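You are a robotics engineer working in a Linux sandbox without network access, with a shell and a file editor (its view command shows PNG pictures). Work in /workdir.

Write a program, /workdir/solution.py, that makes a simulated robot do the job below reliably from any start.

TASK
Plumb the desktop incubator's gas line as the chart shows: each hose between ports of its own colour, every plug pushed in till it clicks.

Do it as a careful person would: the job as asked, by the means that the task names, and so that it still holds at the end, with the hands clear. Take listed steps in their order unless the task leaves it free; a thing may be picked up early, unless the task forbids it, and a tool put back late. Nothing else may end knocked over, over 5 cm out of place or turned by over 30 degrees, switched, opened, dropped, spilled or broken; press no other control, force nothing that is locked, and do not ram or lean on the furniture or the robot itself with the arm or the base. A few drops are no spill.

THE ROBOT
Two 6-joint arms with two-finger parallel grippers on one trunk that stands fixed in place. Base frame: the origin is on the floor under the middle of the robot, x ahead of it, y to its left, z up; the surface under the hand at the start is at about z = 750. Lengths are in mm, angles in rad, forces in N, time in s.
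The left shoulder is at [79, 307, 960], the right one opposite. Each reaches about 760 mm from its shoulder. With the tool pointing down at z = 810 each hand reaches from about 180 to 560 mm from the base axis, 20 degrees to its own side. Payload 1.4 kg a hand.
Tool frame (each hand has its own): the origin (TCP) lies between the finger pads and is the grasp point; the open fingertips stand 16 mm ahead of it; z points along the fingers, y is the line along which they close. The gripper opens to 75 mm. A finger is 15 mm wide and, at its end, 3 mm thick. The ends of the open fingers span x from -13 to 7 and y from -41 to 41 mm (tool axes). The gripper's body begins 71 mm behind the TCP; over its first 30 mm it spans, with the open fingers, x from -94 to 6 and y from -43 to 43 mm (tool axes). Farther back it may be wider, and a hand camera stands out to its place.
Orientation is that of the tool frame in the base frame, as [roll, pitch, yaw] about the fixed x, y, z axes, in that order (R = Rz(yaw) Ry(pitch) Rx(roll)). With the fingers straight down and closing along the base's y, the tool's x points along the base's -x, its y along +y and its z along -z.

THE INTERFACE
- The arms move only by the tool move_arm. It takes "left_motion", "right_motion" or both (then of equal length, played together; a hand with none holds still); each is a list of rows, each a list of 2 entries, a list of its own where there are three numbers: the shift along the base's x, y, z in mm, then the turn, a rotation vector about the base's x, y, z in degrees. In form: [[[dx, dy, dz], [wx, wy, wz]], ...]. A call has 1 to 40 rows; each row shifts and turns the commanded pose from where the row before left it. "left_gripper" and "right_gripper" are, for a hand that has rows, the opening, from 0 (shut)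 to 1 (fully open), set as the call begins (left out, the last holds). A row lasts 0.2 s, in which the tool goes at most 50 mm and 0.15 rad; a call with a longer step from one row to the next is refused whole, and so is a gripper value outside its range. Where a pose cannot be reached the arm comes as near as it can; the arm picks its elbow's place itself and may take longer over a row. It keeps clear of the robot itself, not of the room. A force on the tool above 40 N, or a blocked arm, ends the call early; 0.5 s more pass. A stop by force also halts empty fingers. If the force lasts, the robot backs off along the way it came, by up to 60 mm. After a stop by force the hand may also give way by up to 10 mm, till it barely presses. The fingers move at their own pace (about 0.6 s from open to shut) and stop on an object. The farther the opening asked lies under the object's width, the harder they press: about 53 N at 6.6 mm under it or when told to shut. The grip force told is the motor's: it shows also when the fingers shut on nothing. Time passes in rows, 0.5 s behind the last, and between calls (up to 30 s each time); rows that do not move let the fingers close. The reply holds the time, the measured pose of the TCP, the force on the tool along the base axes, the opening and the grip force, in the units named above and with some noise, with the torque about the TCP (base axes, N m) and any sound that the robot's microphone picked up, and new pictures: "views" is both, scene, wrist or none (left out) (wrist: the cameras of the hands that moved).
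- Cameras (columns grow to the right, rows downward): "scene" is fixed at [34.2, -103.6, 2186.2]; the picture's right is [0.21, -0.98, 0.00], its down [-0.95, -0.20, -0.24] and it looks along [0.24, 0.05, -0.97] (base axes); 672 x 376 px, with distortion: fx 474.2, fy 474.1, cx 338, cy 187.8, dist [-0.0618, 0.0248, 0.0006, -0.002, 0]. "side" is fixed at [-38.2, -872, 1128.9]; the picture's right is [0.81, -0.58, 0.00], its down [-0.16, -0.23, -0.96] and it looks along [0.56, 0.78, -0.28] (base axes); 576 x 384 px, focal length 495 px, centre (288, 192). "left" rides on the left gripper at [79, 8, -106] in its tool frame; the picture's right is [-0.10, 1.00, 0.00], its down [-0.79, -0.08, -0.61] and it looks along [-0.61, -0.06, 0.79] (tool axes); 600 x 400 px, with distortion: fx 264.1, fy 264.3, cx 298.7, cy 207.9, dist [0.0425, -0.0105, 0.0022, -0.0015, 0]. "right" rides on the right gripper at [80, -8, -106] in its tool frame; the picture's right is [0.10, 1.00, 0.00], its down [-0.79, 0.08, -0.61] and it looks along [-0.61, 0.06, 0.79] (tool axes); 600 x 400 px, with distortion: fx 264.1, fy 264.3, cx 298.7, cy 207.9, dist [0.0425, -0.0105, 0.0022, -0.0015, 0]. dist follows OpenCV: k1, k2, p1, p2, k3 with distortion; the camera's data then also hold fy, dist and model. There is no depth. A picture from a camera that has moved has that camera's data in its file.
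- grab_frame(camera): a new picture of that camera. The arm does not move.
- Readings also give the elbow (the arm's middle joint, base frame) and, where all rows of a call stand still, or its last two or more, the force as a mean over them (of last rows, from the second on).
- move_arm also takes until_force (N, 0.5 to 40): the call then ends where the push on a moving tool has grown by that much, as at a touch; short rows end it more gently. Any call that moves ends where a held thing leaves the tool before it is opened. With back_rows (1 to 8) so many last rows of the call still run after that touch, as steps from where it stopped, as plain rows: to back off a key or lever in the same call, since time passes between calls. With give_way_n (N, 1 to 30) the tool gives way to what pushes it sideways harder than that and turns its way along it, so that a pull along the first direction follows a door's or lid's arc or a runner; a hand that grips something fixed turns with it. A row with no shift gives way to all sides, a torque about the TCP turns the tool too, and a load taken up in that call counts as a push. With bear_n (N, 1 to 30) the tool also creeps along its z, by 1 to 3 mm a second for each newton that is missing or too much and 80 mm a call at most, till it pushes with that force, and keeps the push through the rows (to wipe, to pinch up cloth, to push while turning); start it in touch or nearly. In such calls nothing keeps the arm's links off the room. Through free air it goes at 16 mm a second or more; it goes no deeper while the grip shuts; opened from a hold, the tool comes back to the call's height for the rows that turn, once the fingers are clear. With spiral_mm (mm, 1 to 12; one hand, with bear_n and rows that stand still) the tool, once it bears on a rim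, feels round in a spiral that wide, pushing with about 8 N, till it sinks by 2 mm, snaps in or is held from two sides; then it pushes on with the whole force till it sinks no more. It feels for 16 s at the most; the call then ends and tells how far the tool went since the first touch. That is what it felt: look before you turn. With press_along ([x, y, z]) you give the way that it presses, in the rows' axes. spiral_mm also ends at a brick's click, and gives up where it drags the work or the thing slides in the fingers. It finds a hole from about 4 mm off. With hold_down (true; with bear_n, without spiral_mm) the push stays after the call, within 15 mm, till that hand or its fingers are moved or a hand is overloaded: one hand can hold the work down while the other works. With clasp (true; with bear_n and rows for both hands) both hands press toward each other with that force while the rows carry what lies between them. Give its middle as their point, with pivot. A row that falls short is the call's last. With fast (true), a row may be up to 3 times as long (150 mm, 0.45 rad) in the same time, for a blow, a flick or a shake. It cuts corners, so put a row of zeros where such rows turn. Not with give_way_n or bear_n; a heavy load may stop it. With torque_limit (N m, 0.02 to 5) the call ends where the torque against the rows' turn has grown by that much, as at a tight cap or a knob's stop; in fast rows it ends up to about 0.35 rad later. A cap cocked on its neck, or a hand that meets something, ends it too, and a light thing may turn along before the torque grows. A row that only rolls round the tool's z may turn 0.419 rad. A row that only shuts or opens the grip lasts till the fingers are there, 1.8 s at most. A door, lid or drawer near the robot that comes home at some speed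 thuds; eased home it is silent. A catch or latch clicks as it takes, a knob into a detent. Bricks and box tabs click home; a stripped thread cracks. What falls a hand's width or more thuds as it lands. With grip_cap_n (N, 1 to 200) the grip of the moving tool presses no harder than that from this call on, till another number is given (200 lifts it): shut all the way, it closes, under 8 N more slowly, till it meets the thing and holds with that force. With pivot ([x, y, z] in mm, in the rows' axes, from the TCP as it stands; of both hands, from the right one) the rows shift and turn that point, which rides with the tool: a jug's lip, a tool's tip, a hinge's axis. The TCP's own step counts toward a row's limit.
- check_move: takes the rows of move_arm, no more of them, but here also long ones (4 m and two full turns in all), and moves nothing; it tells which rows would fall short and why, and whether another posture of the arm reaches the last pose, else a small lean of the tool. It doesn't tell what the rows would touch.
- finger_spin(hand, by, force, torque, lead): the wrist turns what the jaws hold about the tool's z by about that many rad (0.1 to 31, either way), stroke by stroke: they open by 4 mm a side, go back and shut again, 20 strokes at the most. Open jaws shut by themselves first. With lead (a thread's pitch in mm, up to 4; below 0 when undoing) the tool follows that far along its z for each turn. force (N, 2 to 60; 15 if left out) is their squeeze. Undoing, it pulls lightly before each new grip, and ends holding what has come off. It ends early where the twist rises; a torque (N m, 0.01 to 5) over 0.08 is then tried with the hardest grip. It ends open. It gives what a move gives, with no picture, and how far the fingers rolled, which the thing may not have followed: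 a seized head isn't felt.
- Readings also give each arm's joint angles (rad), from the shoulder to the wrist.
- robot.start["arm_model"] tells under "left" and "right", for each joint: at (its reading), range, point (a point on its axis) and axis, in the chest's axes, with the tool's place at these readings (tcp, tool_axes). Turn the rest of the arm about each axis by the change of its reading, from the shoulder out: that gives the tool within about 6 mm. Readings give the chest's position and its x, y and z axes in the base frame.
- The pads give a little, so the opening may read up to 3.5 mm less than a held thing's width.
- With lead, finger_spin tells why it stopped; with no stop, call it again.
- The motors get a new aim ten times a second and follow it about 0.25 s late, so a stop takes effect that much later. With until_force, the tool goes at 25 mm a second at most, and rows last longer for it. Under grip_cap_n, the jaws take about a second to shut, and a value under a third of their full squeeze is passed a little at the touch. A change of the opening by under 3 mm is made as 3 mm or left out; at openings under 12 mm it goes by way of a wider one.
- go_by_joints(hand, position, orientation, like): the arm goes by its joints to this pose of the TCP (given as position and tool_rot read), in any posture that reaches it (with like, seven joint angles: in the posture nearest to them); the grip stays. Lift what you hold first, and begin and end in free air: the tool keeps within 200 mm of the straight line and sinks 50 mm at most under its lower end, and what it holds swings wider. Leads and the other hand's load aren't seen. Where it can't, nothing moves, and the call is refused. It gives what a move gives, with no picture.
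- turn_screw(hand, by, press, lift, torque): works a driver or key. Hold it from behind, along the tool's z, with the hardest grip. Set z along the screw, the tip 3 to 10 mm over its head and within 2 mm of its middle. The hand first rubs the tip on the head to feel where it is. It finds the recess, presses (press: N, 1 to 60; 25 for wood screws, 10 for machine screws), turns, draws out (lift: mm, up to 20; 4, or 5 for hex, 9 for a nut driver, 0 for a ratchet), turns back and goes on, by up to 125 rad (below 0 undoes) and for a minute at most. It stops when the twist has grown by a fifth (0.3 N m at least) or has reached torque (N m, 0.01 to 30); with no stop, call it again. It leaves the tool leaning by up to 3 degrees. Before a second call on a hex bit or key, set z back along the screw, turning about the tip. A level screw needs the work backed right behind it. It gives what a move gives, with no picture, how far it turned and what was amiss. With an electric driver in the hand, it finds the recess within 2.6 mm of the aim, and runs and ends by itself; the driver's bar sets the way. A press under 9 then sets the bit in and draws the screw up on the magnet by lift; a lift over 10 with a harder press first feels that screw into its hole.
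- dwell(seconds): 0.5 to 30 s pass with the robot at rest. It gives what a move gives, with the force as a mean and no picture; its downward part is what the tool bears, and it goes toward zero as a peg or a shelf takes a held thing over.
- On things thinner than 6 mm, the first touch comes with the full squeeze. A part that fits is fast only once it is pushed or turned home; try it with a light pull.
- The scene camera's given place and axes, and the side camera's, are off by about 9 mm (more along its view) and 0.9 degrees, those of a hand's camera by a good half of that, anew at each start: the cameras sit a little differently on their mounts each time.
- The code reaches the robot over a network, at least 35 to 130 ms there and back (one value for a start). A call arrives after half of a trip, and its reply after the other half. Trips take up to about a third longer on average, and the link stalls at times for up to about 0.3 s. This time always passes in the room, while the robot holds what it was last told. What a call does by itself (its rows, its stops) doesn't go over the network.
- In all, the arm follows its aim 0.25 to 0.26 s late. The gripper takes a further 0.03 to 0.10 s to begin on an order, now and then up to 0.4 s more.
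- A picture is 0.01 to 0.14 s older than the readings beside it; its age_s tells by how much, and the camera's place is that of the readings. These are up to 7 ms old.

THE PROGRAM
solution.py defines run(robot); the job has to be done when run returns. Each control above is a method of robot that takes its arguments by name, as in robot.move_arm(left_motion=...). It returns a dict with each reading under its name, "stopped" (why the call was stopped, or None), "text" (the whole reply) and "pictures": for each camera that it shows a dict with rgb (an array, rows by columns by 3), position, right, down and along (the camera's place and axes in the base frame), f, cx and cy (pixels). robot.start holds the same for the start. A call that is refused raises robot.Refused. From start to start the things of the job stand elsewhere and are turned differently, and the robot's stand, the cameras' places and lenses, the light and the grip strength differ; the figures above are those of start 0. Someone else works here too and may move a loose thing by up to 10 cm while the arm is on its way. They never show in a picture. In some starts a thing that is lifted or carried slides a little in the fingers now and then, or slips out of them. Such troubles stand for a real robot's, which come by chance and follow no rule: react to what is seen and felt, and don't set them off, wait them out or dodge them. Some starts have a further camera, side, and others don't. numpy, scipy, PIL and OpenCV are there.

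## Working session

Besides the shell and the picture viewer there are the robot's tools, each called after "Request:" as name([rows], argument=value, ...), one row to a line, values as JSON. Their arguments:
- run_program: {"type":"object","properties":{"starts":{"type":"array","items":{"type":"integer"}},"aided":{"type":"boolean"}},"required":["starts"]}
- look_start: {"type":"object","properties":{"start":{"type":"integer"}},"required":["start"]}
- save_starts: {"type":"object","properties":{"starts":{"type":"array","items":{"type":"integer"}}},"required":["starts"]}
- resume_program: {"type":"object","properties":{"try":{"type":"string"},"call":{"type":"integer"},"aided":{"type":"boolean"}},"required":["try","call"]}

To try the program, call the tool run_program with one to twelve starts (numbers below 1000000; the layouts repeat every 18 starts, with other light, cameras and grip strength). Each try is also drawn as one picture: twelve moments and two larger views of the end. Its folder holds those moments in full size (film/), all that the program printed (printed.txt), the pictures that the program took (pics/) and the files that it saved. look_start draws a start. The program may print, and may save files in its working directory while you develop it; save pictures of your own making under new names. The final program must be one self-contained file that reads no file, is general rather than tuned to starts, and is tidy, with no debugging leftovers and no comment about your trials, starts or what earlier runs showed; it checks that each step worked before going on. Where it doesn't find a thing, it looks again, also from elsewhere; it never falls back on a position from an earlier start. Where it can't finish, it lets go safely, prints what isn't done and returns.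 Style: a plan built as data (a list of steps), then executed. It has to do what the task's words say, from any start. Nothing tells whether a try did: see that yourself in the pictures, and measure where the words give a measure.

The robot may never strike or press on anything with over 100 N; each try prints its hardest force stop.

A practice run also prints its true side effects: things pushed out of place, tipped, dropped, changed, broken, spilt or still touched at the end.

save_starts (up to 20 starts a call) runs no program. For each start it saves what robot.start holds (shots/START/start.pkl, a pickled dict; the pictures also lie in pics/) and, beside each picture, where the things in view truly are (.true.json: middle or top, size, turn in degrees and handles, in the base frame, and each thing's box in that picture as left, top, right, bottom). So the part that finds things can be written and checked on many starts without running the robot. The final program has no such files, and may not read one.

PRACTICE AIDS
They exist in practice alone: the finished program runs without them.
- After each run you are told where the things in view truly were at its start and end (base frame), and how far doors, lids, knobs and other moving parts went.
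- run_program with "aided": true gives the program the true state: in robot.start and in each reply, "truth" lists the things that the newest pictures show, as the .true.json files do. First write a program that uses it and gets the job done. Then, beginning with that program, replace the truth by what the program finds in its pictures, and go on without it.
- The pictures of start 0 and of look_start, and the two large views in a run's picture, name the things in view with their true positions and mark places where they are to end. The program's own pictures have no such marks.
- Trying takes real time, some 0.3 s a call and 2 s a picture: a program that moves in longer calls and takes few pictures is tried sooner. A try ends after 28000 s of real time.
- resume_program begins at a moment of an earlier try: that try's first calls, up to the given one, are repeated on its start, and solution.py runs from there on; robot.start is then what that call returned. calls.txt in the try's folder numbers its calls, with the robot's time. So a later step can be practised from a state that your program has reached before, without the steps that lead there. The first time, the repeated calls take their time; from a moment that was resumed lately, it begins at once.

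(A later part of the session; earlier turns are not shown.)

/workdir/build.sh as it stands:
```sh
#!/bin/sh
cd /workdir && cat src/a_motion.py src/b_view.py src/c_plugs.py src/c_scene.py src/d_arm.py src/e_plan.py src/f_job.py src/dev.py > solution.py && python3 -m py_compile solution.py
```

```bash
cd /workdir && ls && cat runs/018_start1/notes.txt | head -150
```

```text
__pycache__
align.py
ba.py
build.sh
drift.py
dry.py
e1.py
e10.py
e11.py
e12.py
e13.py
e2.py
e3.py
e3base.py
e4.py
e5.py
e6.py
e7.py
e8.py
e9.py
exp_base.py
fake.py
fitk.py
fitk2.py
geo.py
kin.py
lag.py
nn.py
ov.py
pics
r2.py
reach.py
rect.py
replay.py
rod.py
runs
sc.py
sfm.py
shots
solution.py
src
st8.py
st9.py
start0
t1.py
t2.py
t3.py
t4.py
t5.py
t6.py
t7.py
t8.py
tips.py
tmp
tools_view.py
tr1.py
[15] survey 14 [542.8  -0.  404. ]
[23]    hoses {'black': [9, 6], 'yellow': [7], 'blue': [5, 14], 'green': [6, 12]} None
[23] TAKE blue right [ 439.8 -375.6] 21   lean 32 gap 31.0 t 50.2
[25]   pre [-0.2 -1.6  0. ] 1 0.99
[26]   down [-2.7  1.1 -1.4]
[27]   down [-1.2  0.6 -1.4]
[28]   gap 14.5
[29] goal [ 540.5 -327.4  790. ] [-23.5   0.   24.7]
[31] old landed (array([0.2, 0.6, 0.8]), np.float64(0.3)) []
[32]     18 None  (array([2.5, 0.6, 0.8]), np.float64(-0.0)) [] 14.5
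[33]     22 None  (array([3.6, 0.6, 0.6]), np.float64(-0.3)) [] 14.5
[34]     26 None  (array([ 4.6, -1.1,  0.7]), np.float64(-0.4)) [] 14.5
[35]     30 snap  the arm was blocked; the comm (array([9.9, 0.9, 2.8]), np.float64(-1.7)) [] 14.5
[38]    pulled 22 (array([-7.3, -0.8, -0.5]), np.float64(1.0)) 14.5
[42] lag landed (array([ 0.5, -0.2, -0. ]), np.float64(0.3)) []
[43]     18 None  (array([ 0.2, -0.1, -0.8]), np.float64(1.2)) [] 14.5
[44]     22 None  (array([ 0.4, -0.9, -2.5]), np.float64(1.2)) [] 14.5
[45]     26 None  the arm was blocked; the comm (array([ 1.6,  0.3, -1.7]), np.float64(1.0)) [] 14.5
[46]     30 None  the arm was blocked; the comm (array([ 4.4,  0.3, -3. ]), np.float64(0.2)) [] 14.5
[47]     34 None  the arm was blocked; the comm (array([7.6, 0.1, 3.3]), np.float64(-1.6)) [] 14.5
[48]     38 None  the arm was blocked; the comm (array([11.9,  0.4, 10.6]), np.float64(-2.4)) [] 14.5
[49]    pulled 6 (array([-5.9,  0.7,  1.4]), np.float64(2.7)) 14.5
[55] lag wrist.85 landed (array([8.4, 1.5, 1.2]), np.float64(-1.2)) []
[56]     18 None  (array([7.5, 1.5, 0.2]), np.float64(1.4)) [] 14.5
[57]     22 None  (array([7.6, 1.5, 0.1]), np.float64(1.5)) [] 14.5
[58]     26 None  (array([ 7.6,  1.6, -0.1]), np.float64(1.5)) [] 14.5
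[59]     30 None  (array([ 7.6, -0.3, -0.7]), np.float64(1.5)) [] 14.5
[60]     34 None  the arm was blocked; the comm (array([8.5, 1.3, 1.8]), np.float64(1.0)) [] 14.5
[61]     38 None  the force on the tool passed  (array([11.2,  1.5,  4.5]), np.float64(0.1)) [] 14.5
[62]    pulled 6 (array([ -7.5,   2. , -10.3]), np.float64(2.9)) 14.5
[68] lag down landed (array([ 9.2, -0.1,  1.6]), np.float64(-1.3)) []
[69]     18 None  (array([ 8.3,  0.2, -0.9]), np.float64(1.1)) [] 14.5
[70]     22 None  (array([ 8.4, -0.9, -1.8]), np.float64(1.6)) [] 14.5
[71]     26 None  (array([ 8.4, -0.1, -1.6]), np.float64(1.6)) [] 14.5
[72]     30 None  the arm was blocked; the comm (array([ 9.2,  0. , -1.8]), np.float64(1.5)) [] 14.5
[73]     34 None  the arm was blocked; the comm (array([10.3, -0.3, -1.6]), np.float64(0.5)) [] 14.5
[74]     38 None  the force on the tool passed  (array([13.4, -0.5,  2.6]), np.float64(-0.4)) [] 14.5
[75]    pulled 6 (array([-3.6, -1.1, -9.2]), np.float64(2.8)) 14.5
[81] lag wrist.7 landed (array([12. , -0.1,  0.9]), np.float64(-2.3)) []
[82]     18 None  (array([11.6, -0.1, -0.1]), np.float64(1.3)) [] 14.5
[83]     22 None  (array([11.6, -0.5, -0.1]), np.float64(1.5)) [] 14.5
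[84]     26 None  (array([11.4, -0.7, -0.3]), np.float64(1.7)) [] 14.5
[85]     30 None  (array([11.4, -0.9, -0.5]), np.float64(1.8)) [] 14.5
[86]     34 None  (array([11.6, -0.2, -0.4]), np.float64(1.8)) [] 14.5
[87]     38 None  the arm was blocked; the comm (array([12.5, -0.5,  0.9]), np.float64(1.5)) [] 14.5
[88]    pulled 6 (array([-3.2, -0.4, -7. ]), np.float64(1.9)) 14.5
[94] lag hold4 landed (array([11.4, -0.4,  0.9]), np.float64(-2.2)) []
[95]     18 None  (array([11.4, -0.5, -0.2]), np.float64(0.9)) [] 14.5
[96]     22 None  (array([11.4, -0.1, -0.3]), np.float64(1.0)) [] 14.5
[97]     26 None  (array([11.4, -0.8, -0.7]), np.float64(1.6)) [] 14.5
[98]     30 None  the arm was blocked; the comm (array([12.5, -0.3,  1.2]), np.float64(1.2)) [] 14.5
[99]     34 None  the arm was blocked; the comm (array([14.1,  0. ,  3.9]), np.float64(0.3)) [] 14.5
[100]     38 None  the force on the tool passed  (array([13.9, -0.4,  8.1]), np.float64(-0.2)) [] 14.5
[101]    pulled 6 (array([-3.5,  0.1, -5.2]), np.float64(2.8)) 14.5
```

```bash
cd /workdir && cat runs/018_start5/notes.txt | head -150; cat e13.py
```

```text
[15] survey 14 [544.9  -0.  393.5]
[23]    hoses {'black': [7, 5], 'yellow': [7], 'blue': [12, 5], 'green': [31, 17]} None
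[23] TAKE blue right [ 502.4 -398.8] -7   lean 32 gap 31.0 t 48.8
[25]   pre [-1.   0.7  0. ] -1 0.99
[26]   down [-3.2 -1.8 -1.6]
[27]   down [-1.2  0.7 -2. ]
[28]   gap 15.0
[29] goal [ 537.1 -336.9  790. ] [-23.6   0.   24.6]
[31] old landed (array([1.2, 0.5, 0.5]), np.float64(0.1)) []
[32]     18 None  (array([ 4.3, -0.6,  0.5]), np.float64(-0.1)) [] 15.0
[33]     22 None  (array([ 4.6, -1.5,  0.3]), np.float64(-0.2)) [] 15.0
[34]     26 snap  (array([8.9, 0. , 0.7]), np.float64(-1.1)) [] 15.0
[37]    pulled 22 (array([-5.6,  2.1,  4.1]), np.float64(1.2)) 14.4
[40] lag landed (array([ 0.9, -1. , -0.5]), np.float64(0.3)) []
[41]     18 None  (array([ 3.9, -2.1, -2.2]), np.float64(0.6)) [] 14.4
[42]     22 None  (array([ 4.6, -1.2, -2.3]), np.float64(0.5)) [] 14.4
[43]     26 None  (array([ 5.,  0., -2.]), np.float64(1.3)) [] 14.4
[44]     30 snap  the arm was blocked; the comm (array([11. , -0. ,  0.9]), np.float64(-0.5)) [] 14.7
[47]    pulled 22 (array([-10.2,  -3.2, -11.8]), np.float64(1.6)) 14.6
[51] lag wrist.85 landed (array([ 2.5, -0.1,  0.9]), np.float64(-0.4)) []
[52]     18 None  (array([ 2. , -0.3, -2.1]), np.float64(1.8)) [] 14.6
[53]     22 None  (array([ 2. , -0.2, -2.8]), np.float64(1.6)) [] 14.6
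[54]     26 None  (array([ 2. , -0.6, -3.6]), np.float64(1.7)) [] 14.6
[55]     30 None  (array([ 2. , -0.1, -3.6]), np.float64(1.8)) [] 14.6
[56]     34 None  the arm was blocked; the comm (array([ 3.7, -0.4, -1.1]), np.float64(1.2)) [] 14.6
[57]     38 None  the force on the tool passed  (array([ 3.9, -0.1,  5.6]), np.float64(-0.2)) [] 14.6
[58]    pulled 6 (array([-13.1,  -0.7,  -7.3]), np.float64(2.7)) 14.6
[63] lag down landed (array([ 2.3, -0.2,  0.4]), np.float64(-0.3)) []
[64]     18 None  (array([ 1.8,  0.1, -0.2]), np.float64(1.0)) [] 14.6
[65]     22 None  (array([ 2. , -1.2, -2.6]), np.float64(1.5)) [] 14.6
[66]     26 None  (array([ 2.1, -0.1, -2.7]), np.float64(1.5)) [] 14.6
[67]     30 None  the arm was blocked; the comm (array([ 2.7, -0.7, -2.8]), np.float64(1.4)) [] 14.6
[68]     34 None  the arm was blocked; the comm (array([ 9.4, -0.4, -5.9]), np.float64(-0.2)) [] 14.6
[69]     38 None  the arm was blocked; the comm (array([ 9.8, -0.2, -3. ]), np.float64(-0.7)) [] 14.6
[70]    pulled 6 (array([ -7.8,  -0. , -14.7]), np.float64(2.6)) 14.6
[75] lag wrist.7 landed (array([ 8.2, -0.3,  1.2]), np.float64(-1.2)) []
[76]     18 None  (array([ 7.5, -0.6, -0. ]), np.float64(1.1)) [] 14.6
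[77]     22 None  (array([ 7.4, -0.5, -0.1]), np.float64(2.0)) [] 14.6
[78]     26 None  (array([ 7.2, -3.2, -1.3]), np.float64(1.7)) [] 14.6
[79]     30 None  (array([ 7.3, -2.5, -0.6]), np.float64(1.8)) [] 14.6
[80]     34 None  (array([ 7.1, -1.1, -1.3]), np.float64(1.9)) [] 14.6
[81]     38 None  the arm was blocked; the comm (array([ 8. , -0.9, -0.1]), np.float64(1.9)) [] 14.6
[82]    pulled 6 (array([ -7.2,   0.3, -12.1]), np.float64(1.7)) 14.6
[88] lag hold4 landed (array([ 8. , -0.1,  0.6]), np.float64(-1.7)) []
[89]     18 None  (array([ 7.6, -0.2, -0. ]), np.float64(1.1)) [] 14.6
[90]     22 None  (array([ 7.2, -2. , -2.9]), np.float64(2.4)) [] 14.6
[91]     26 None  the arm was blocked; the comm (array([ 8.6,  0.2, -1.5]), np.float64(2.1)) [] 14.6
[92]     30 None  the arm was blocked; the comm (array([ 9.1, -0.1, -0. ]), np.float64(1.6)) [] 14.6
[93]     34 None  the arm was blocked; the comm (array([ 9.1, -0.2,  2. ]), np.float64(0.7)) [] 14.6
[94]     38 None  the arm was blocked; the comm (array([11.5, -0.3,  5.7]), np.float64(-0.0)) [] 14.6
[95]    pulled 6 (array([-4.6, -0.7, -6.4]), np.float64(2.9)) 14.6

def held(d, goal):
    t = d.get('truth') or []
    t = t if isinstance(t, list) else t.get('things', [])
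    P = [p for p in t if 'plug' in p['name'] and np.linalg.norm(np.array(p['centre']) - goal) < 60 and p['centre'][2] > 775]
    return [(p['centre'], p.get('yaw'), p.get('tilt')) for p in P]

def _run(robot):
    job = Job(robot); job.survey(); C = job.calibration
    H = job.scan(); hose = min((h for h in H if h.plugs[0].colour == 'blue'), key=lambda h: h.nodes.imag.mean())
    arm = job.arms['right']; job.take(Grasp.of(arm, hose)); port = 12
    ahead = along(C.heading); frame = tool(C.heading, LEAN); goal = C.port(port)
    job.carry(goal - 22 * ahead - frame @ job.tip, frame, views='wrist'); arm.look(learn=True); goal = C.port(port); note('goal', goal, job.tip)
    def where():
        p, f = arm.pose(); return p + f @ job.tip - goal, round(np.degrees(rotvec(f @ frame.T))[1], 1)
    for name, lagk, down, wrist, hold in (('old', 0, 0, 1, 2), ('lag', 1, 0, 1, 2), ('lag wrist.85', 1, 0, .85, 2), ('lag down', 1, .15, 1, 2), ('lag wrist.7', 1, 0, .7, 2), ('lag hold4', 1, 0, .85, 4)):
        bias = np.zeros(3)
        for _ in range(3):
            miss = arm.land(job.tip, goal + bias, frame, 12 * ahead, 2.5 * ahead) - goal
            miss[0] = 0
            if np.linalg.norm(miss) < 1.5: break
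            bias -= .6 * miss
        note(name, 'landed', where(), held(robot.grab_frame(camera='right'), goal))
        p, f = arm.pose(); q0 = arm.joints(p, frame); q = arm.joints(p + 6 * ahead, frame)
        spring = arm.spring(q, job.tip, ahead - down * Z) * [1, 1, 1, wrist, wrist, wrist]; lag = lagk * FRICTION * np.clip((q - q0) / .004, -1, 1)
        snapped = False
        for peak in (18, 22, 26, 30, 34, 38):
            d = arm.follow([q + lag * (F > 0) + F * spring for F in (4, 8, 12, 16) + (peak,) * hold + (12, 2, 0)], fast=True, views='wrist')
            note('   ', peak, d.get('heard'), (d['stopped'] or '')[:60][-30:], where(), held(d, goal), arm.gap)
            if 'snap' in str(d.get('heard')): snapped = True; break
        p, f = arm.pose(); q = arm.joints(p - 10 * ahead, frame); spring = arm.spring(q, job.tip, -ahead)
        for peak in (6, 14, 22, 30):
            d = arm.follow([q + F * spring for F in (2, 4, peak, peak, 0, 0)], fast=True)
            if where()[0][0] < -3: break
        note('   pulled', peak, where(), arm.gap)
        arm.go((goal - 22 * ahead - frame @ job.tip, frame)); arm.anchor()
```

```bash
cd /workdir && ./build.sh; wc src/*.py; cat src/a_motion.py src/d_arm.py
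```

```text
   82   365  3013 src/a_motion.py
  364  2399 19441 src/b_view.py
   97   616  4769 src/c_plugs.py
  197  1492 12065 src/c_scene.py
  130   720  6647 src/d_arm.py
   34   170  1499 src/dev.py
  268  1790 14972 src/e_plan.py
  249  1291 11862 src/f_job.py
 1421  8843 74268 total
from dataclasses import dataclass, replace
from functools import cache, cached_property, reduce
from itertools import combinations

import cv2
import numpy as np
from scipy import linalg, ndimage, spatial
from scipy.spatial.transform import Rotation

# ---------------------------------------------------------------- arms
# Lengths in mm, angles in rad, base frame unless said otherwise.

JOINTS = [0, 1, 3, 4, 5, 6]                            # the six that move
STIFFNESS = np.array([80, 80, 80, 10, 10, 10.0])       # N m / rad of the joint servos
FRICTION = np.array([6, 20, 16, 14, 14, 12]) * 1e-3    # lag at which a joint slides
X, Y, Z = np.eye(3)


def turn(rotvec):
    return cv2.Rodrigues(np.asarray(rotvec, float))[0]


def rotvec(matrix):
    return Rotation.from_matrix(matrix).as_rotvec()


def along(heading):
    return np.array([np.cos(heading), np.sin(heading), 0.0])


def flat(point):
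    """A point seen from above, as a complex number."""
    return point[..., 0] + 1j * point[..., 1]


def raised(place, height):
    return np.stack([place.real, place.imag, height + 0 * place.real], -1)


def wrap(angle):
    return (angle + np.pi) % (2 * np.pi) - np.pi


def tool(heading, lean):
    """Tool axes with the fingers leaning from straight down toward a heading."""
    return turn(Z * heading) @ turn(-Y * lean) @ np.diag([-1.0, 1.0, -1.0])


class Chain:
    """Kinematics of one arm."""

    def __init__(self, start, side):
        model, chest = start["arm_model"][side], np.array(start["chest position"])
        self.rest = np.array(model["at"])[JOINTS]
        self.limits = np.array(model["range"])[JOINTS]
        self.points = np.array(model["point"])[JOINTS] + chest
        axes = np.array(model["axis"])[JOINTS]
        self.axes = axes / np.linalg.norm(axes, axis=1, keepdims=True)
        self.tcp = np.array(model["tcp"]) + chest
        self.frame = Rotation.from_matrix(np.array(model["tool_axes"]).T).as_matrix()

    def forward(self, q):
        """Position, axes and Jacobian of the tool."""
        rot, shift, axes, points = np.eye(3), np.zeros(3), [], []
        for axis, point, angle in zip(self.axes, self.points, q - self.rest):
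            axes.append(rot @ axis)
            points.append(rot @ point + shift)
            step = turn(axis * angle)
            shift, rot = shift + rot @ (point - step @ point), rot @ step
        position, axes = rot @ self.tcp + shift, np.array(axes)
        return position, rot @ self.frame, np.vstack([np.cross(axes, position - points).T, axes.T])

    def inverse(self, position, frame, q):
        """Joint angles near q for a pose, or None if it is out of reach."""
        for _ in range(40):
            p, rot, jacobian = self.forward(q)
            step = np.linalg.lstsq(jacobian, np.r_[position - p, rotvec(frame @ rot.T)], rcond=None)[0]
            size = np.abs(step).max()
            q = q + step * min(1.0, 0.3 / max(size, 1e-9))
            if size < 1e-5:
                return q
        return None


# ---------------------------------------------------------------- moving

class Unreachable(Exception):
    pass


class Arm:
    """One arm, steered by joint angles on top of the relative rows that the robot takes."""

    def __init__(self, robot, side, calibration, arms):
        self.robot, self.side, self.calibration, self.arms = robot, side, calibration, arms
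        self.chain, self.sign = calibration.chains[side], 1 if side == "left" else -1
        self.play = np.zeros(6)
        self.read(robot.start, True)

    def read(self, reply, anew):
        """Takes in a reply; after a stop the robot's command starts anew from where the arm is."""
        self.reply, self.gap = reply, reply[f"{self.side}_finger_gap"]
        rough = np.array(reply[f"{self.side}_joint angles"])[JOINTS]
        frame = Rotation.from_euler("xyz", reply[f"{self.side}_tool_rot"]).as_matrix()
        exact = self.chain.inverse(np.array(reply[f"{self.side}_position"]), frame, rough)
        self.q = rough if exact is None else exact
        if anew:
            self.aim, self.command, self.adrift = self.q, self.chain.forward(self.q)[:2], reply is not self.robot.start

    def anchor(self):
        """In free air, makes the robot's command known again after a stop has left it unsure."""
        if self.adrift:
            position, frame, _ = self.chain.forward(self.q)
            position, angles = position.round(1), Rotation.from_matrix(frame).as_euler("xyz").round(3)
            try:
                reply = self.robot.go_by_joints(hand=self.side, position=position.tolist(), orientation=angles.tolist(),
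                                                like=list(self.reply[f"{self.side}_joint angles"]))
            except self.robot.Refused as error:
                note("anchor refused", error)
                return
            self.aim, self.adrift = self.q, False
            self.command = position, Rotation.from_euler("xyz", angles).as_matrix()
            self.read(reply, False)

    def errors(self, q):
        return self.calibration.offsets(self.side, q) + self.play

    def pose(self):
        """Where the tool truly is."""
        return self.chain.forward(self.q + self.errors(self.q))[:2]

    def joints(self, position, frame, near=None):
        """The readings at which the tool truly has this pose."""
        q = self.chain.inverse(position, frame, self.q if near is None else near)
        if q is None:
            raise Unreachable
        return np.clip(q - self.errors(q), *(self.chain.limits + [0.03, -0.03]).T)

    def spring(self, q, point, force):
        """How far the joints' aim must lead for a point of the tool to push with this force."""
        _, frame, jacobian = self.chain.forward(q + self.errors(q))
        return jacobian.T @ np.r_[force, np.cross(frame @ point, force)] / 1000 / STIFFNESS

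    def follow(self, path, grip=None, fast=False, **options):
        """Sends the joints' aim along a path, one row or more for each of its points."""
        rows, longest = [], np.array([44, 0.13]) * (3 if fast else 1)
        for q in path:
            way = [self.chain.forward(w)[:2] for w in np.linspace(self.aim, q, 5)]
            steps = [(np.linalg.norm(b[0] - a[0]), np.linalg.norm(rotvec(b[1] @ a[1].T))) for a, b in zip(way, way[1:])]
            for w in np.linspace(self.aim, q, int((4 * np.array(steps) / longest).max()) + 2)[1:]:
                position, frame, _ = self.chain.forward(w)
                shift = np.round(position - self.command[0], 1)
                swing = np.round(np.degrees(rotvec(frame @ self.command[1].T)), 1)
                self.command = self.command[0] + shift, turn(np.radians(swing)) @ self.command[1]
                rows.append([shift.tolist(), swing.tolist()])
            self.aim = q
        if grip is not None:
            options[f"{self.side}_gripper"] = grip
        if fast:
            options["fast"] = True
        for first in range(0, len(rows), 40):
            reply = self.robot.move_arm(**{f"{self.side}_motion": rows[first:first + 40]}, **options)
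            for arm in self.arms.values():
                arm.read(reply, bool(reply["stopped"]) or arm is self and "out of reach" in reply["text"])
            if reply["stopped"]:
                break
        return reply

    def line(self, poses, step):
        """Joint angles along straight lines from the tool's pose through these poses."""
        (position, frame), path = self.pose(), [self.q]
        for goal, goal_frame in poses:
            swing = rotvec(goal_frame @ frame.T)
            count = int(max(np.linalg.norm(goal - position) / step, np.linalg.norm(swing) / 0.11)) + 1
            for t in np.linspace(0, 1, count + 1)[1:]:
                path.append(self.joints(position + (goal - position) * t, turn(swing * t) @ frame, path[-1]))
            position, frame = goal, goal_frame
        return path

    def go(self, *poses, step=35, **options):
        """Moves through poses, leading each joint by the lag that its friction causes."""
        path = np.array(self.line(poses, step))
        lag, led = np.clip(self.aim - self.q, -FRICTION, FRICTION), []
        for before, q in zip(path, path[1:]):
            lag = np.clip(lag + 4 * (q - before), -FRICTION, FRICTION)
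            led.append(q + lag)
        return self.follow(led + led[-1:], **options)

    def grip(self, opening):
        return self.follow([self.aim] * 4, grip=opening)

    def view(self):
        """The picture that came with the last reply, or a new one."""
        if self.side not in self.reply.get("pictures", {}):
            self.reply = {**self.reply, **self.robot.grab_frame(camera=self.side)}
        return View(self.reply, self.side, self.q)

    def look(self, learn=False):
        """A picture, placed by the ports in it; the arm's own place is corrected likewise."""
        view = self.view()
        self.play = self.calibration.register(view, learn)
        return view

    def land(self, point, goal, frame, way, press):
        """Runs a point of the tool steadily along a way into touch at a goal; returns where it rests."""
        end = self.joints(goal + 2 * way / np.linalg.norm(way) - frame @ point, frame)
        travel = end - self.joints(goal - way - frame @ point, frame)
        begin, lag = end - np.sign(travel) * np.maximum(np.abs(travel), 0.015), FRICTION * np.sign(travel)
        spring = self.spring(end, point, press)
        self.follow([begin - lag] * 3 + list(np.linspace(begin, end, 6) + lag) + [end + lag + k * spring for k in (0.5, 1, 1, 1)])
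        position, frame = self.pose()
        return position + frame @ point
```

```bash
cd /workdir && cat src/f_job.py src/dev.py
```

```text
# ---------------------------------------------------------------- the job

# Poses to look from, for the left hand and mirrored for the right: x, y, z, heading and lean in degrees.
SURVEY = [(290, 420, 980, 0, 0), (290, 250, 980, 0, 0), (290, 80, 980, 0, 0),
          (420, 150, 900, 20, 35), (430, 130, 920, 0, 35), (430, 350, 920, -25, 35)]
STATIONS = {"left": [(275, 70), (380, 210), (275, 350), (370, 490)],
            "right": [(350, -70), (275, -210), (380, -350), (275, -490)]}
ABOVE = 965.0


class Failed(Exception):
    pass


class Job:
    def __init__(self, robot):
        self.robot = robot
        self.calibration = Calibration({side: Chain(robot.start, side) for side in STATIONS})
        self.arms, self.busy, self.grasp, self.tip = {}, None, None, None
        for side in STATIONS:
            self.arms[side] = Arm(robot, side, self.calibration, self.arms)
        self.peak, self.setbacks, self.trail = 0, [], []

    def hover(self, arm, x, y, **options):
        """Brings an empty hand to a place high over the table."""
        arm.go((np.array([x, y, ABOVE]), tool(0, 0)), **options)

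    def park(self, arm):
        x, y = STATIONS[arm.side][-1]
        if abs(arm.pose()[0][1] - y) > 30 or arm.pose()[0][2] < ABOVE - 30:
            self.hover(arm, x, y)

    def use(self, arm):
        if self.busy not in (None, arm):
            self.park(self.busy)
        self.busy = arm

    def survey(self):
        views = []
        for arm in self.arms.values():
            self.park(arm)
        for arm in self.arms.values():
            self.use(arm)
            taken = []
            for x, y, z, heading, lean in SURVEY:
                arm.go((np.array([x, arm.sign * y, z], float), tool(arm.sign * np.radians(heading), np.radians(lean))), views="wrist")
                taken.append(arm.view())
            self.calibration.add_fingertips(taken)
            for k in (4, 3, 5, 2, 1, 0):
                self.calibration.register(taken[k])
            views += taken
        groups = []
        for view in views:
            self.calibration.pose(view)
        for view, plug in Scene(views, self.calibration).sightings:
            if plug.score > 0.82:
                near = [g for g in groups if g[0][1].colour == plug.colour and abs(g[0][1].heading - plug.heading) < 0.25
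                        and np.linalg.norm(np.mean([p.place for _, p in g], 0) - plug.place) < 25]
                if not near:
                    groups.append([(view, plug)])
                elif len(near) == 1:
                    near[0].append((view, plug))
        for group in groups:
            if 1 < len(group) == len({view for view, _ in group}):
                self.calibration.add_mark([(view, plug.place) for view, plug in group])
        self.calibration.solve(4)
        for view in views:
            view.rgb = view.free = None
        note("survey", len(groups), self.calibration.state[:3])

    def scan(self):
        """Looks over the table; returns the hoses."""
        views = []
        for arm in sorted(self.arms.values(), key=lambda arm: arm is not self.busy):
            for x, y in STATIONS[arm.side][::1 if arm is self.busy else -1]:
                self.use(arm)
                self.hover(arm, x, y, grip=0.0, views="wrist")
                views.append(arm.look())
                arm.anchor()
        scene = Scene(views, self.calibration)
        for port in list(self.calibration.plugged):
            if not scene.shows_plug(port):
                note("LOST", PORTS[port])
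                self.calibration.plugged.remove(port)
        KEEP.append((len(LOG), [(v.index, v.side, v.place, v.axes) for v in views], self.calibration.state.copy(), set(self.calibration.plugged), list(self.setbacks)))
        hoses = [hose for colour in COLOURS for hose in scene.hoses(colour)]
        note("   hoses", scene.costs, min([v for v in scene.shown.values() if v is not None], default=None))
        return hoses

    def touch_down(self, grasp):
        """Sets the fingertips on the table at the grasp's spot; returns how far they missed it."""
        bias = np.zeros(3)
        for _ in range(3):
            miss = grasp.arm.land(FINGERTIP, grasp.spot + bias, grasp.frame, 24 * grasp.frame[:, 2], -2.5 * Z) - grasp.spot
            local = turn(-Z * grasp.heading) @ miss
            note("  down", local)
            if abs(local[0]) < (7.5 if grasp.link else 2.5) and abs(local[1]) < 3.5:
                break
            bias[:2] -= 0.7 * miss[:2]
        return local

    def take(self, grasp):
        arm, plug = grasp.arm, grasp.hose.plugs[0]
        note("TAKE", plug.colour, arm.side, plug.place[:2], round(np.degrees(plug.heading)), f"link {grasp.link}" * bool(grasp.link), "flip" * bool(grasp.flip), "lean", round(np.degrees(grasp.lean)), "gap", grasp.gap, "t", arm.reply["t"])
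        self.use(arm)
        self.setbacks.append((("take", grasp.lean, grasp.gap), grasp.spot))
        frame = grasp.frame
        near = grasp.spot - frame @ (FINGERTIP + 62 * Z)
        arm.go((self.over(near, 900, 80), frame), (near, frame), grip=grasp.gap / 75, views="wrist")
        view = arm.look()
        if not grasp.link:
            seen = fit_plug(view, cv2.split(hose_images(view))[COLOURS.index(plug.colour)], plug.colour, np.r_[plug.place[:2], plug.heading])
            note("  pre", turn(-Z * plug.heading) @ (seen.place - plug.place), round(np.degrees(seen.heading - plug.heading)), round(seen.score, 2))
            if seen.score < 0.45:
                raise Failed("the plug is no longer where it was")
            if seen.score > SURE:
                grasp = grasp.to(flat(seen.place), seen.heading)
        miss = self.touch_down(grasp)
        if miss[2] > 3.5 or np.linalg.norm(miss[:2]) > (10 if grasp.link else 6):
            raise Failed("something is in the fingers' way")
        arm.grip(0)
        note("  gap", arm.gap)
        position, frame = arm.pose()
        axis = frame.T @ along(grasp.heading) * [1, 0, 1]
        self.tip = FINGERTIP + frame.T @ Z * [1, 0, 1] * PLUG_RADIUS + axis / np.linalg.norm(axis) * (PLUG_TIP + 1.5 - miss[0])
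        self.grasp, self.trail = grasp, []
        self.check_hold()

    def check_hold(self):
        low, high = (1.5, 8) if self.grasp.link else (12.5, 17)
        if not low < self.grasp.arm.gap < high:
            self.trail = self.trail if self.grasp.arm.gap > 1.5 else []
            raise Failed("the fingers do not hold what they should")

    def over(self, point, height, room):
        """A place at this height over a point, or behind it where that is too near the devices."""
        return np.r_[point[0] - max(0, room - self.calibration.room(point)), point[1], height]

    def carry(self, goal, goal_frame, detour=0.0, **options):
        """Draws what is held back from under whatever lies on it and lifts it over the hoses to a pose."""
        grasp = self.grasp
        position, frame = grasp.arm.pose()
        back, near = position - grasp.retreat * along(grasp.heading) + 8 * Z, self.over(goal, CARRY_HEIGHT, grasp.room)
        path = [(back, frame), (self.over(back, CARRY_HEIGHT, grasp.room), frame), (near + detour * Y, goal_frame),
                (near, goal_frame), (goal, goal_frame)]
        self.trail = [(position + 8 * Z, frame), path[1], path[3], path[4]]
        grasp.arm.go(*path, step=20, **options)
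        self.check_hold()
        if np.linalg.norm(grasp.arm.pose()[0] - goal) > 20:
            raise Failed("the hose holds the hand back")

    def lay(self, grasp):
        note("LAY", (grasp.spot + LINK * max(0, grasp.link - 0.5) * along(grasp.heading))[:2], round(np.degrees(grasp.heading)))
        self.setbacks.append(("lay", grasp.spot))
        self.carry(grasp.spot - grasp.frame @ FINGERTIP + 22 * Z, grasp.frame)
        grasp.arm.land(FINGERTIP, grasp.spot + 2 * Z * bool(grasp.link), grasp.frame, -16 * Z, -1.0 * Z)
        self.let_go(grasp.arm)

    def let_go(self, arm):
        """Opens the fingers, takes the hand up and away, and makes sure that nothing came along."""
        self.grasp = None
        position, frame = arm.pose()
        near = position - 60 * frame[:, 2]
        for opening in (0.42, 0.7, 1.0):
            arm.grip(opening)
            arm.go((near, frame), (self.over(near, 895, 80), frame), step=15)
            arm.grip(0)
            if arm.gap < 1.5:
                return
            note("  STUCK", arm.gap)
            arm.go((position - 20 * frame[:, 2], frame), step=15)
        arm.grip(1.0)
        arm.go((near, frame), (self.over(near, 895, 80), frame), step=15)

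    def push(self, arm):
        """Pushes the landed plug home, harder each time; tells whether it clicked."""
        ahead = along(self.calibration.heading)
        position, frame = arm.pose()
        q = arm.joints(position + 4 * ahead, frame)
        spring = arm.spring(q, self.tip, ahead)
        for peak in [p for p in (22, 28, 34) if p >= self.peak]:
            reply = arm.follow([q + force * spring for force in (4, 8, 12, 16, peak, peak, 12, 2, 0)], fast=True)
            position, frame = arm.pose()
            note("  push", peak, reply.get("heard"), bool(reply["stopped"]), position + frame @ self.tip - self.goal)
            if "snap" in str(reply.get("heard")):
                self.peak = min(peak, 28)
                return True
        return False

    def seat(self, port, detour):
        note("SEAT", PORTS[port], "%+d" % detour * bool(detour))
        self.setbacks.append(("seat", self.calibration.port(port)))
        arm, ahead, across = self.grasp.arm, along(self.calibration.heading), along(self.calibration.heading + np.pi / 2)
        frame = tool(self.calibration.heading, LEAN)
        self.carry(self.calibration.port(port) - 22 * ahead - frame @ self.tip, frame, detour, views="wrist")
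        view = arm.look(learn=True)
        view.rgb = view.free = None
        note("  stand", len(view.seen), arm.gap)
        bias = np.zeros(3)
        for up, left in ((0, 0), (-3.5, 0), (3.5, 0), (0, 3.5), (0, -3.5), (-7, 0), (7, 0)):
            self.goal = self.calibration.port(port)
            goal = self.goal + up * Z + left * across
            for _ in range(4):
                miss = arm.land(self.tip, goal + bias, frame, 12 * ahead, 2.5 * ahead) - goal
                note("  land", up, left, miss)
                short, miss = -miss @ ahead, miss - ahead * (miss @ ahead)
                self.check_hold()
                if short > 12 or np.linalg.norm(miss) > 14:
                    raise Failed("the hose holds the hand back")
                if np.linalg.norm(miss) < 1.5:
                    break
                bias -= 0.6 * miss
            if self.push(arm):
                self.calibration.plugged.add(port)
                self.setbacks.clear()
                return self.let_go(arm)
        raise Failed("the plug did not click")

    def recover(self):
        """Takes what the hand holds back the way it came, and lets go."""
        if self.grasp and self.trail:
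            self.busy.go(*self.trail[::-1], step=20)
        self.let_go(self.busy)

    def plumb(self):
        for _ in range(ROUNDS):
            hoses = self.scan()
            if len(self.calibration.plugged) == len(PORTS):
                break
            try:
                for action, *arguments in Planner(hoses, self.calibration, self.arms, self.setbacks).steps():
                    getattr(self, action)(*arguments)
            except (Failed, Unreachable) as error:
                note("FAILED", repr(error))
                self.recover()


ROUNDS = 26


def run(robot):
    job = Job(robot)
    for action in (job.survey, job.plumb):
        action()
    for arm in job.arms.values():
        job.park(arm)
    print("open:", [name for port, name in enumerate(PORTS) if port not in job.calibration.plugged])


# ---- development only
import pickle as _pickle, traceback as _tb, time as _time, resource as _res, os as _os
cv2.setNumThreads(1)
np.set_printoptions(precision=1, suppress=True, linewidth=170)
LOG, NOTES, KEEP = [], [], []
def note(*a):
    NOTES.append(f"[{len(LOG)-1}] " + " ".join(str(x) for x in a))
_view = Arm.view
def _indexed(self):
    v = _view(self); v.index = len(LOG) - 1; return v
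Arm.view = _indexed
def _slim(d):
    return {**d, 'pictures': {n: {k: v for k, v in p.items() if k != 'rgb'} for n, p in (d.get('pictures') or {}).items()}}
class _Spy:
    def __init__(s, r): s._r = r; s.start = r.start; s.Refused = r.Refused; LOG.append(dict(call='start', d=_slim(r.start)))
    def __getattr__(s, n):
        def f(**k):
            d = getattr(s._r, n)(**k); LOG.append(dict(call=n, k=k, d=_slim(d)))
            if d.get('stopped') and not k.get('fast'): note('STOP', d['stopped'][:90])
            if 'out of reach' in d.get('text', ''): note('SHORT', d['text'][d['text'].index('out of reach') + 48:][:70])
            return d
        return f
_run = run
def run(robot):
    t0 = _time.time()
    try: _run(_Spy(robot))
    except Exception: print(_tb.format_exc()[-700:])
    finally:
        open('notes.txt', 'w').write("\n".join(NOTES) + "\n")
        _pickle.dump(LOG, open('log.pkl', 'wb'))
        _pickle.dump(KEEP, open('keep.pkl', 'wb'))
        print('real', round(_time.time() - t0), 'cpu', round(_time.process_time()), 'MB', _res.getrusage(0).ru_maxrss // 1024)
```

```bash
cd /workdir && cat src/e_plan.py
```

```text
# ---------------------------------------------------------------- planning

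LEAN = np.radians(32)                   # keeps the gripper off the devices and its camera off the table
FINGERTIP = np.array([6, 0, 16.0])      # tool frame
CARRY_HEIGHT, CARRY_ROOM = 838.0, 75.0  # things are carried this high, and this far before the devices


@dataclass
class Grasp:
    """A way to take a hose by its first plug or, where that is covered, by a link behind it."""
    arm: Arm
    hose: Hose
    spot: np.ndarray    # where the fingertips meet the table
    heading: float      # of what is held
    lean: float = LEAN
    flip: float = 0.0
    gap: float = 31.0
    link: int = 0

    @staticmethod
    def of(arm, hose, link=0, **manner):
        held = hose.nodes[[link, link + 1] if link else [0, 2]]
        heading = np.angle(held[0] - held[1])
        return Grasp(arm, hose, raised(held.mean(), TABLE) - 1.5 * along(heading), heading, link=link, **manner)

    @property
    def frame(self):
        return tool(self.heading + self.flip, self.lean)

    @property
    def held(self):
        return [self.link, self.link + 1] if self.link else [0, 1, 2]

    @property
    def retreat(self):
        """How far it is first drawn back, from under whatever lies across the plug."""
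        return 45.0 if self.link else 18.0

    @property
    def room(self):
        """How far before the devices it is carried."""
        return CARRY_ROOM + LINK * self.link

    def to(self, place, heading):
        """The same hold with the plug at another place."""
        behind = 1.5 + LINK * max(0, self.link - 0.5)
        return replace(self, spot=raised(place, TABLE) - behind * along(heading), heading=heading)

    def clearance(self, balls):
        """How far these balls stay from the fingers' ends and the space between them."""
        x, y, z = ((balls[:, :3] - self.spot) @ self.frame + FINGERTIP).T
        up = np.maximum(0, FINGERTIP[2] - z)
        outside = np.max([x - 8, -0.8 * (x + 4 + 0.7 * up), np.abs(y) - self.gap / 2 - 4 - 0.1 * up, z - 18], 0)
        return np.min(outside - balls[:, 3], initial=99)

    def own_balls(self):
        return self.hose.balls((self.link - 1.5, self.link + 4) if self.link else (0, 6))


@dataclass
class Route:
    """A way to seat a hose's loose plugs, the first one carried by way of a detour to the side."""
    grasps: list
    detour: float = 0.0
    cost: float = 0.0
    rubbed: np.ndarray | None = None


def hand_points(gap):
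    """Points on the outside of the fingers, the gripper's body and its camera; tool frame."""
    z = np.arange(16, -72, -8.0)
    back, front, thick = 8 + 0 * z, np.interp(z, [-71, 16], [-65, -4]), np.interp(z, [-55, 16], [25, 4])
    half = np.vstack([np.c_[back, gap / 2 + thick, z], np.c_[back, gap / 2 + 0 * z, z], np.c_[front, gap / 2 + 2 + 0 * z, z],
                      np.mgrid[-94:7:20, 43:44, -101:-70:30].reshape(3, -1).T,
                      np.mgrid[60:101:10, 0:31:10, -125:-94:15].reshape(3, -1).T])
    return np.vstack([half, half * [1, -1, 1]])


def crowding(clearance):
    """From 0 to 1: how likely a foreseen grasp with this clearance is to be barred."""
    return np.clip((14 - clearance) / 20, 0, 1)


class Planner:
    """Plans from one look over the table. Costs count the extra moves that are to be expected."""

    def __init__(self, hoses, calibration, arms, setbacks):
        self.hoses, self.calibration, self.arms, self.setbacks = hoses, calibration, arms, setbacks
        self.serves = cache(self.serves)

    def reaches(self, arm, position, frame):
        q = arm.chain.inverse(position, frame, arm.chain.rest)
        return (q is not None and np.all((q > arm.chain.limits[:, 0] + 0.12) & (q < arm.chain.limits[:, 1] - 0.12))
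                and arm.sign * position[1] > -90 and arm.sign * q[0] > -1.0)

    def serves(self, arm, port):
        return self.reaches(arm, self.calibration.port(port) - 25 * X + 8 * Z, tool(self.calibration.heading, LEAN))

    def fits(self, grasp):
        """Whether the arm gets there with the hand clear of the devices and the seated plugs."""
        points = grasp.spot + (hand_points(grasp.gap) - FINGERTIP) @ grasp.frame.T
        if np.any(self.calibration.room(points) < np.interp(points[:, 2], [830, 840, 890, 900], [6, -16, -16, -70])):
            return False
        rods = [np.linspace(self.calibration.port(port), self.calibration.port(port) - 50 * X, 12) for port in self.calibration.plugged]
        if rods and spatial.distance.cdist(points, np.vstack(rods)).min() < 14:
            return False
        position = grasp.spot - grasp.frame @ FINGERTIP
        return all(self.reaches(grasp.arm, position - back, grasp.frame)
                   for back in (0, 70 * grasp.frame[:, 2], grasp.retreat * along(grasp.heading) - 70 * Z))

    def others(self, hose):
        return np.vstack([np.zeros((0, 4))] + [other.balls() for other in self.hoses if set(other.ports) != set(hose.ports)])

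    def tried(self, kind, spot):
        """How often this was tried in vain at about this spot."""
        return sum(kind == other and np.linalg.norm(spot - place) < 15 for other, place in self.setbacks)

    def risk(self, grasp):
        """The cost of making a grasp now."""
        clearance = grasp.clearance(np.vstack([self.others(grasp.hose), grasp.own_balls()]))
        return (np.clip((5 - clearance) / 5, 0, 3) + 0.15 * (20 < grasp.gap < 30) + 0.1 * (grasp.lean != LEAN)
                + 0.4 * self.tried(("take", grasp.lean, grasp.gap), grasp.spot))

    def seating_grasp(self, hose):
        """The grasp with which an arm can seat the first plug, and 0; failing that, any arm's, and 1."""
        leftward = hose.nodes[1].imag + self.calibration.port(hose.ports[0])[1]
        grasps = [Grasp.of(arm, hose) for arm in sorted(self.arms.values(), key=lambda arm: -arm.sign * leftward)]
        return next(((grasp, 0) for grasp in grasps if self.serves(grasp.arm, hose.ports[0]) and self.fits(grasp)), (grasps[0], 1))

    def stages(self, grasp):
        """The start of a carry, for Hose.drag."""
        back = grasp.spot - grasp.retreat * along(grasp.heading)
        over = back - X * max(0, grasp.room - self.calibration.room(back))
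        return [(flat(back), 0, 0.1), (flat(over), 0, 1)]

    def seated(self, grasp, detours):
        """The hose, for each detour, with its first plug seated; and where it rubbed on the way."""
        plug = seated_plug(self.calibration, grasp.hose.ports[0])
        place, swing = flat(plug.place) + 0 * detours, wrap(plug.heading - grasp.heading)
        stages = [(place - 55 + 1j * detours, swing, 1), (place - 55, swing, 1), (place - 35, swing, SEATED_LIFT), (place, swing, SEATED_LIFT)]
        hoses, rubbed = grasp.hose.drag(grasp.held, self.stages(grasp) + stages, self.calibration)
        return [replace(hose, plugs=(plug, hose.plugs[1])) for hose in hoses], rubbed

    def arch(self, line):
        """The hose as it will hang between a line's ports."""
        plugs = [seated_plug(self.calibration, port) for port in line]
        heading = plugs[0].heading + np.pi + np.cumsum(np.r_[0, REST_BEND])
        nodes = flat(plugs[0].place) + LINK * np.cumsum(np.r_[np.exp(1j * plugs[0].heading), np.exp(1j * heading)])
        hose = Hose((plugs[0], replace(plugs[1], port=None)), nodes, line).reversed()
        return self.seated(Grasp.of(None, hose), np.zeros(1))[0][0]

    def astray(self, hose):
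        """The cost of a hose's lying looped, or near the table's edges."""
        points = raised(hose.nodes, 0)
        return (0.8 * hose.looped + max(0, self.calibration.room(points).max() - 320) / 30
                + max(0, points[:, 1].max() - self.calibration.port(0)[1] - 50) / 30)

    def routes(self, hose):
        routes = []
        for end in (hose, hose.reversed()):
            if end.plugs[0].port is None:
                first, cost = self.seating_grasp(end)
                cost = max(cost, end.plugs[0].score == 0, min(1, self.risk(first))) + 0.3 * self.tried("seat", self.calibration.port(end.ports[0]))
                if end.seats:
                    return [Route([first], cost=cost)]
                stand = self.calibration.port(end.ports[0]) - CARRY_ROOM * X
                detours = np.array([0.0] + [aside for aside in (-100, -50, 50, 100) if self.reaches(
                    first.arm, np.r_[stand[0], stand[1] + aside, CARRY_HEIGHT], tool(0, LEAN))])
                for detour, after, rubbed in zip(detours, *self.seated(first, detours)):
                    second, barred = self.seating_grasp(after.reversed())
                    extra = max(barred, crowding(second.clearance(second.own_balls()))) + self.astray(after) + abs(detour) / 500
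                    routes.append(Route([first, second], detour, cost + extra, rubbed))
        return routes

    def order(self):
        """A route for each hose that is left, in the order in which they least get in each other's way."""
        left = [hose for hose in self.hoses if len(hose.seats) < 2]
        done = np.vstack([np.zeros((0, 4))] + [hose.balls() for hose in self.hoses if hose not in left])
        shapes = {hose: (hose.balls(), self.arch(tuple(sorted(hose.ports))).balls()) for hose in left}
        rated = {hose: [] for hose in left}
        for hose in left:
            for route in self.routes(hose):
                clash = {}
                for other in set(left) - {hose}:
                    before = sum(crowding(grasp.clearance(shapes[other][0])) for grasp in route.grasps[1:]) + 0.8 * len(other.seats)
                    if route.rubbed is not None:
                        before += 0.5 * crowding(np.abs(route.rubbed[:, None] - other.nodes).min() - 12)
                    clash[other] = before, sum(crowding(grasp.clearance(shapes[other][1])) for grasp in route.grasps)
                rated[hose].append((route, route.cost + sum(crowding(grasp.clearance(done)) for grasp in route.grasps[1:]), clash))

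        @cache
        def best(rest):
            options = []
            for hose in rest:
                later, routes = best(tuple(other for other in rest if other is not hose))
                for route, cost, clash in rated[hose]:
                    cost += sum(costs[other not in rest] for other, costs in clash.items())
                    options.append((cost + 0.97 * later, [replace(route, cost=cost)] + routes))
            return min(options, key=lambda option: option[0], default=(0, []))

        return best(tuple(left))[1]

    def seat(self, route):
        """Steps that seat a route's first plug, with their cost; or None."""
        grasp, barred = self.seating_grasp(route.grasps[0].hose)
        if not barred and grasp.hose.plugs[0].score > 0:
            grasp = min((replace(grasp, gap=gap) for gap in (31.0, 26.0)), key=self.risk)
            port = grasp.hose.ports[0]
            return self.risk(grasp) + 0.3 * self.tried("seat", self.calibration.port(port)), [("take", grasp), ("seat", port, route.detour)]
        return None

    def lays(self, grasp):
        """The best place to lay the held plug for seating it from there: (cost, grasp), or None."""
        hose, others = grasp.hose, self.others(grasp.hose)
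        port = self.calibration.port(hose.ports[0])
        low, high = sorted([port[1], hose.nodes[1].imag])
        poses = [(flat(self.calibration.face(y, 0)) - room, heading) for y in np.arange(low - 100, high + 101, 14)
                 for room in (60, 85, 115, 150) for heading in (-0.6, -0.3, 0, 0.3, 0.6) if grasp.arm.sign * y > -90]
        poses = [pose for pose in poses if Grasp.of(None, hose).to(*pose).clearance(others) > 3
                 and grasp.to(*pose).clearance(others) > (-9 if grasp.link else 0)]
        poses = [poses[k] for k in np.random.default_rng(len(self.setbacks)).permutation(len(poses))[:150]]
        poses = [pose for pose in poses if self.fits(grasp.to(*pose))]
        if not poses:
            return None
        targets = [grasp.to(*pose) for pose in poses]
        place = np.array([flat(target.spot + 1.5 * along(target.heading)) for target in targets])
        swing = wrap(np.array([target.heading for target in targets]) - grasp.heading)
        over = place - np.maximum(0, grasp.room - self.calibration.room(raised(place, 0)))
        outcomes, _ = hose.drag(grasp.held, self.stages(grasp) + [(over, swing, 1), (place, swing, 0)], self.calibration)
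        options = []
        for (aim, _), target, laid in zip(poses, targets, outcomes):
            plug = Grasp.of(None, laid)
            cost = (2 * crowding(plug.clearance(np.vstack([others, plug.own_balls()])) - 4) + self.astray(laid)
                    + abs(laid.nodes[1] - aim) / 60 + abs(laid.nodes[1] - flat(port) + 80) / 400 + abs(plug.heading) / 4
                    + 0.5 * self.tried("lay", target.spot))
            options.append((cost, target, laid))
        options = sorted(options, key=lambda option: option[0])[:40]
        return min(((cost + 1.5 * self.seating_grasp(laid)[1], target) for cost, target, laid in options), key=lambda option: option[0])

    def shift(self, route):
        """Steps that lay a route's first plug somewhere better, with their cost; or None."""
        hose, options = route.grasps[0].hose, []
        manners = [dict(link=0, lean=lean, gap=gap) for lean in (LEAN, LEAN / 2, 0.0) for gap in (31.0, 26.0)] * bool(hose.plugs[0].score)
        manners += [dict(link=link, lean=lean, gap=20.0) for lean in (LEAN, 0.0) for link in range(3, 10)]
        for arm in self.arms.values():
            grasps = [Grasp.of(arm, hose, flip=flip, **manner) for manner in manners for flip in (0.0, np.pi)]
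            rated = sorted(((self.risk(grasp) + 0.06 * grasp.link + 0.05 * bool(grasp.flip), grasp) for grasp in grasps), key=lambda entry: entry[0])
            for risk, grasp in [entry for entry in rated if self.fits(entry[1])][:2]:
                found = self.lays(grasp)
                if found:
                    options.append((0.45 + risk + 0.3 * found[0], [("take", grasp), ("lay", found[1])]))
        return min(options, key=lambda option: option[0], default=None)

    def steps(self):
        """The next steps, as data: take a plug, then seat it or lay it elsewhere."""
        options, routes = [], self.order()
        note("   order", " ".join(f"{r.grasps[0].hose.ports[0]}{'%+d' % r.detour * bool(r.detour)}:{r.cost:.1f}" for r in routes))
        for rank, route in enumerate(routes):
            if any(cost < 0.5 + 0.8 * rank for cost, _ in options):
                break
            found = [self.seat(route)]
            if not found[0] or found[0][0] > 0.5:
                found.append(self.shift(route))
            options += [(cost + 0.8 * rank, steps) for cost, steps in filter(None, found)]
        note("   costs", [(steps[1][0], round(float(cost), 2)) for cost, steps in options])
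        return min(options, key=lambda option: option[0], default=(0, []))[1]
```

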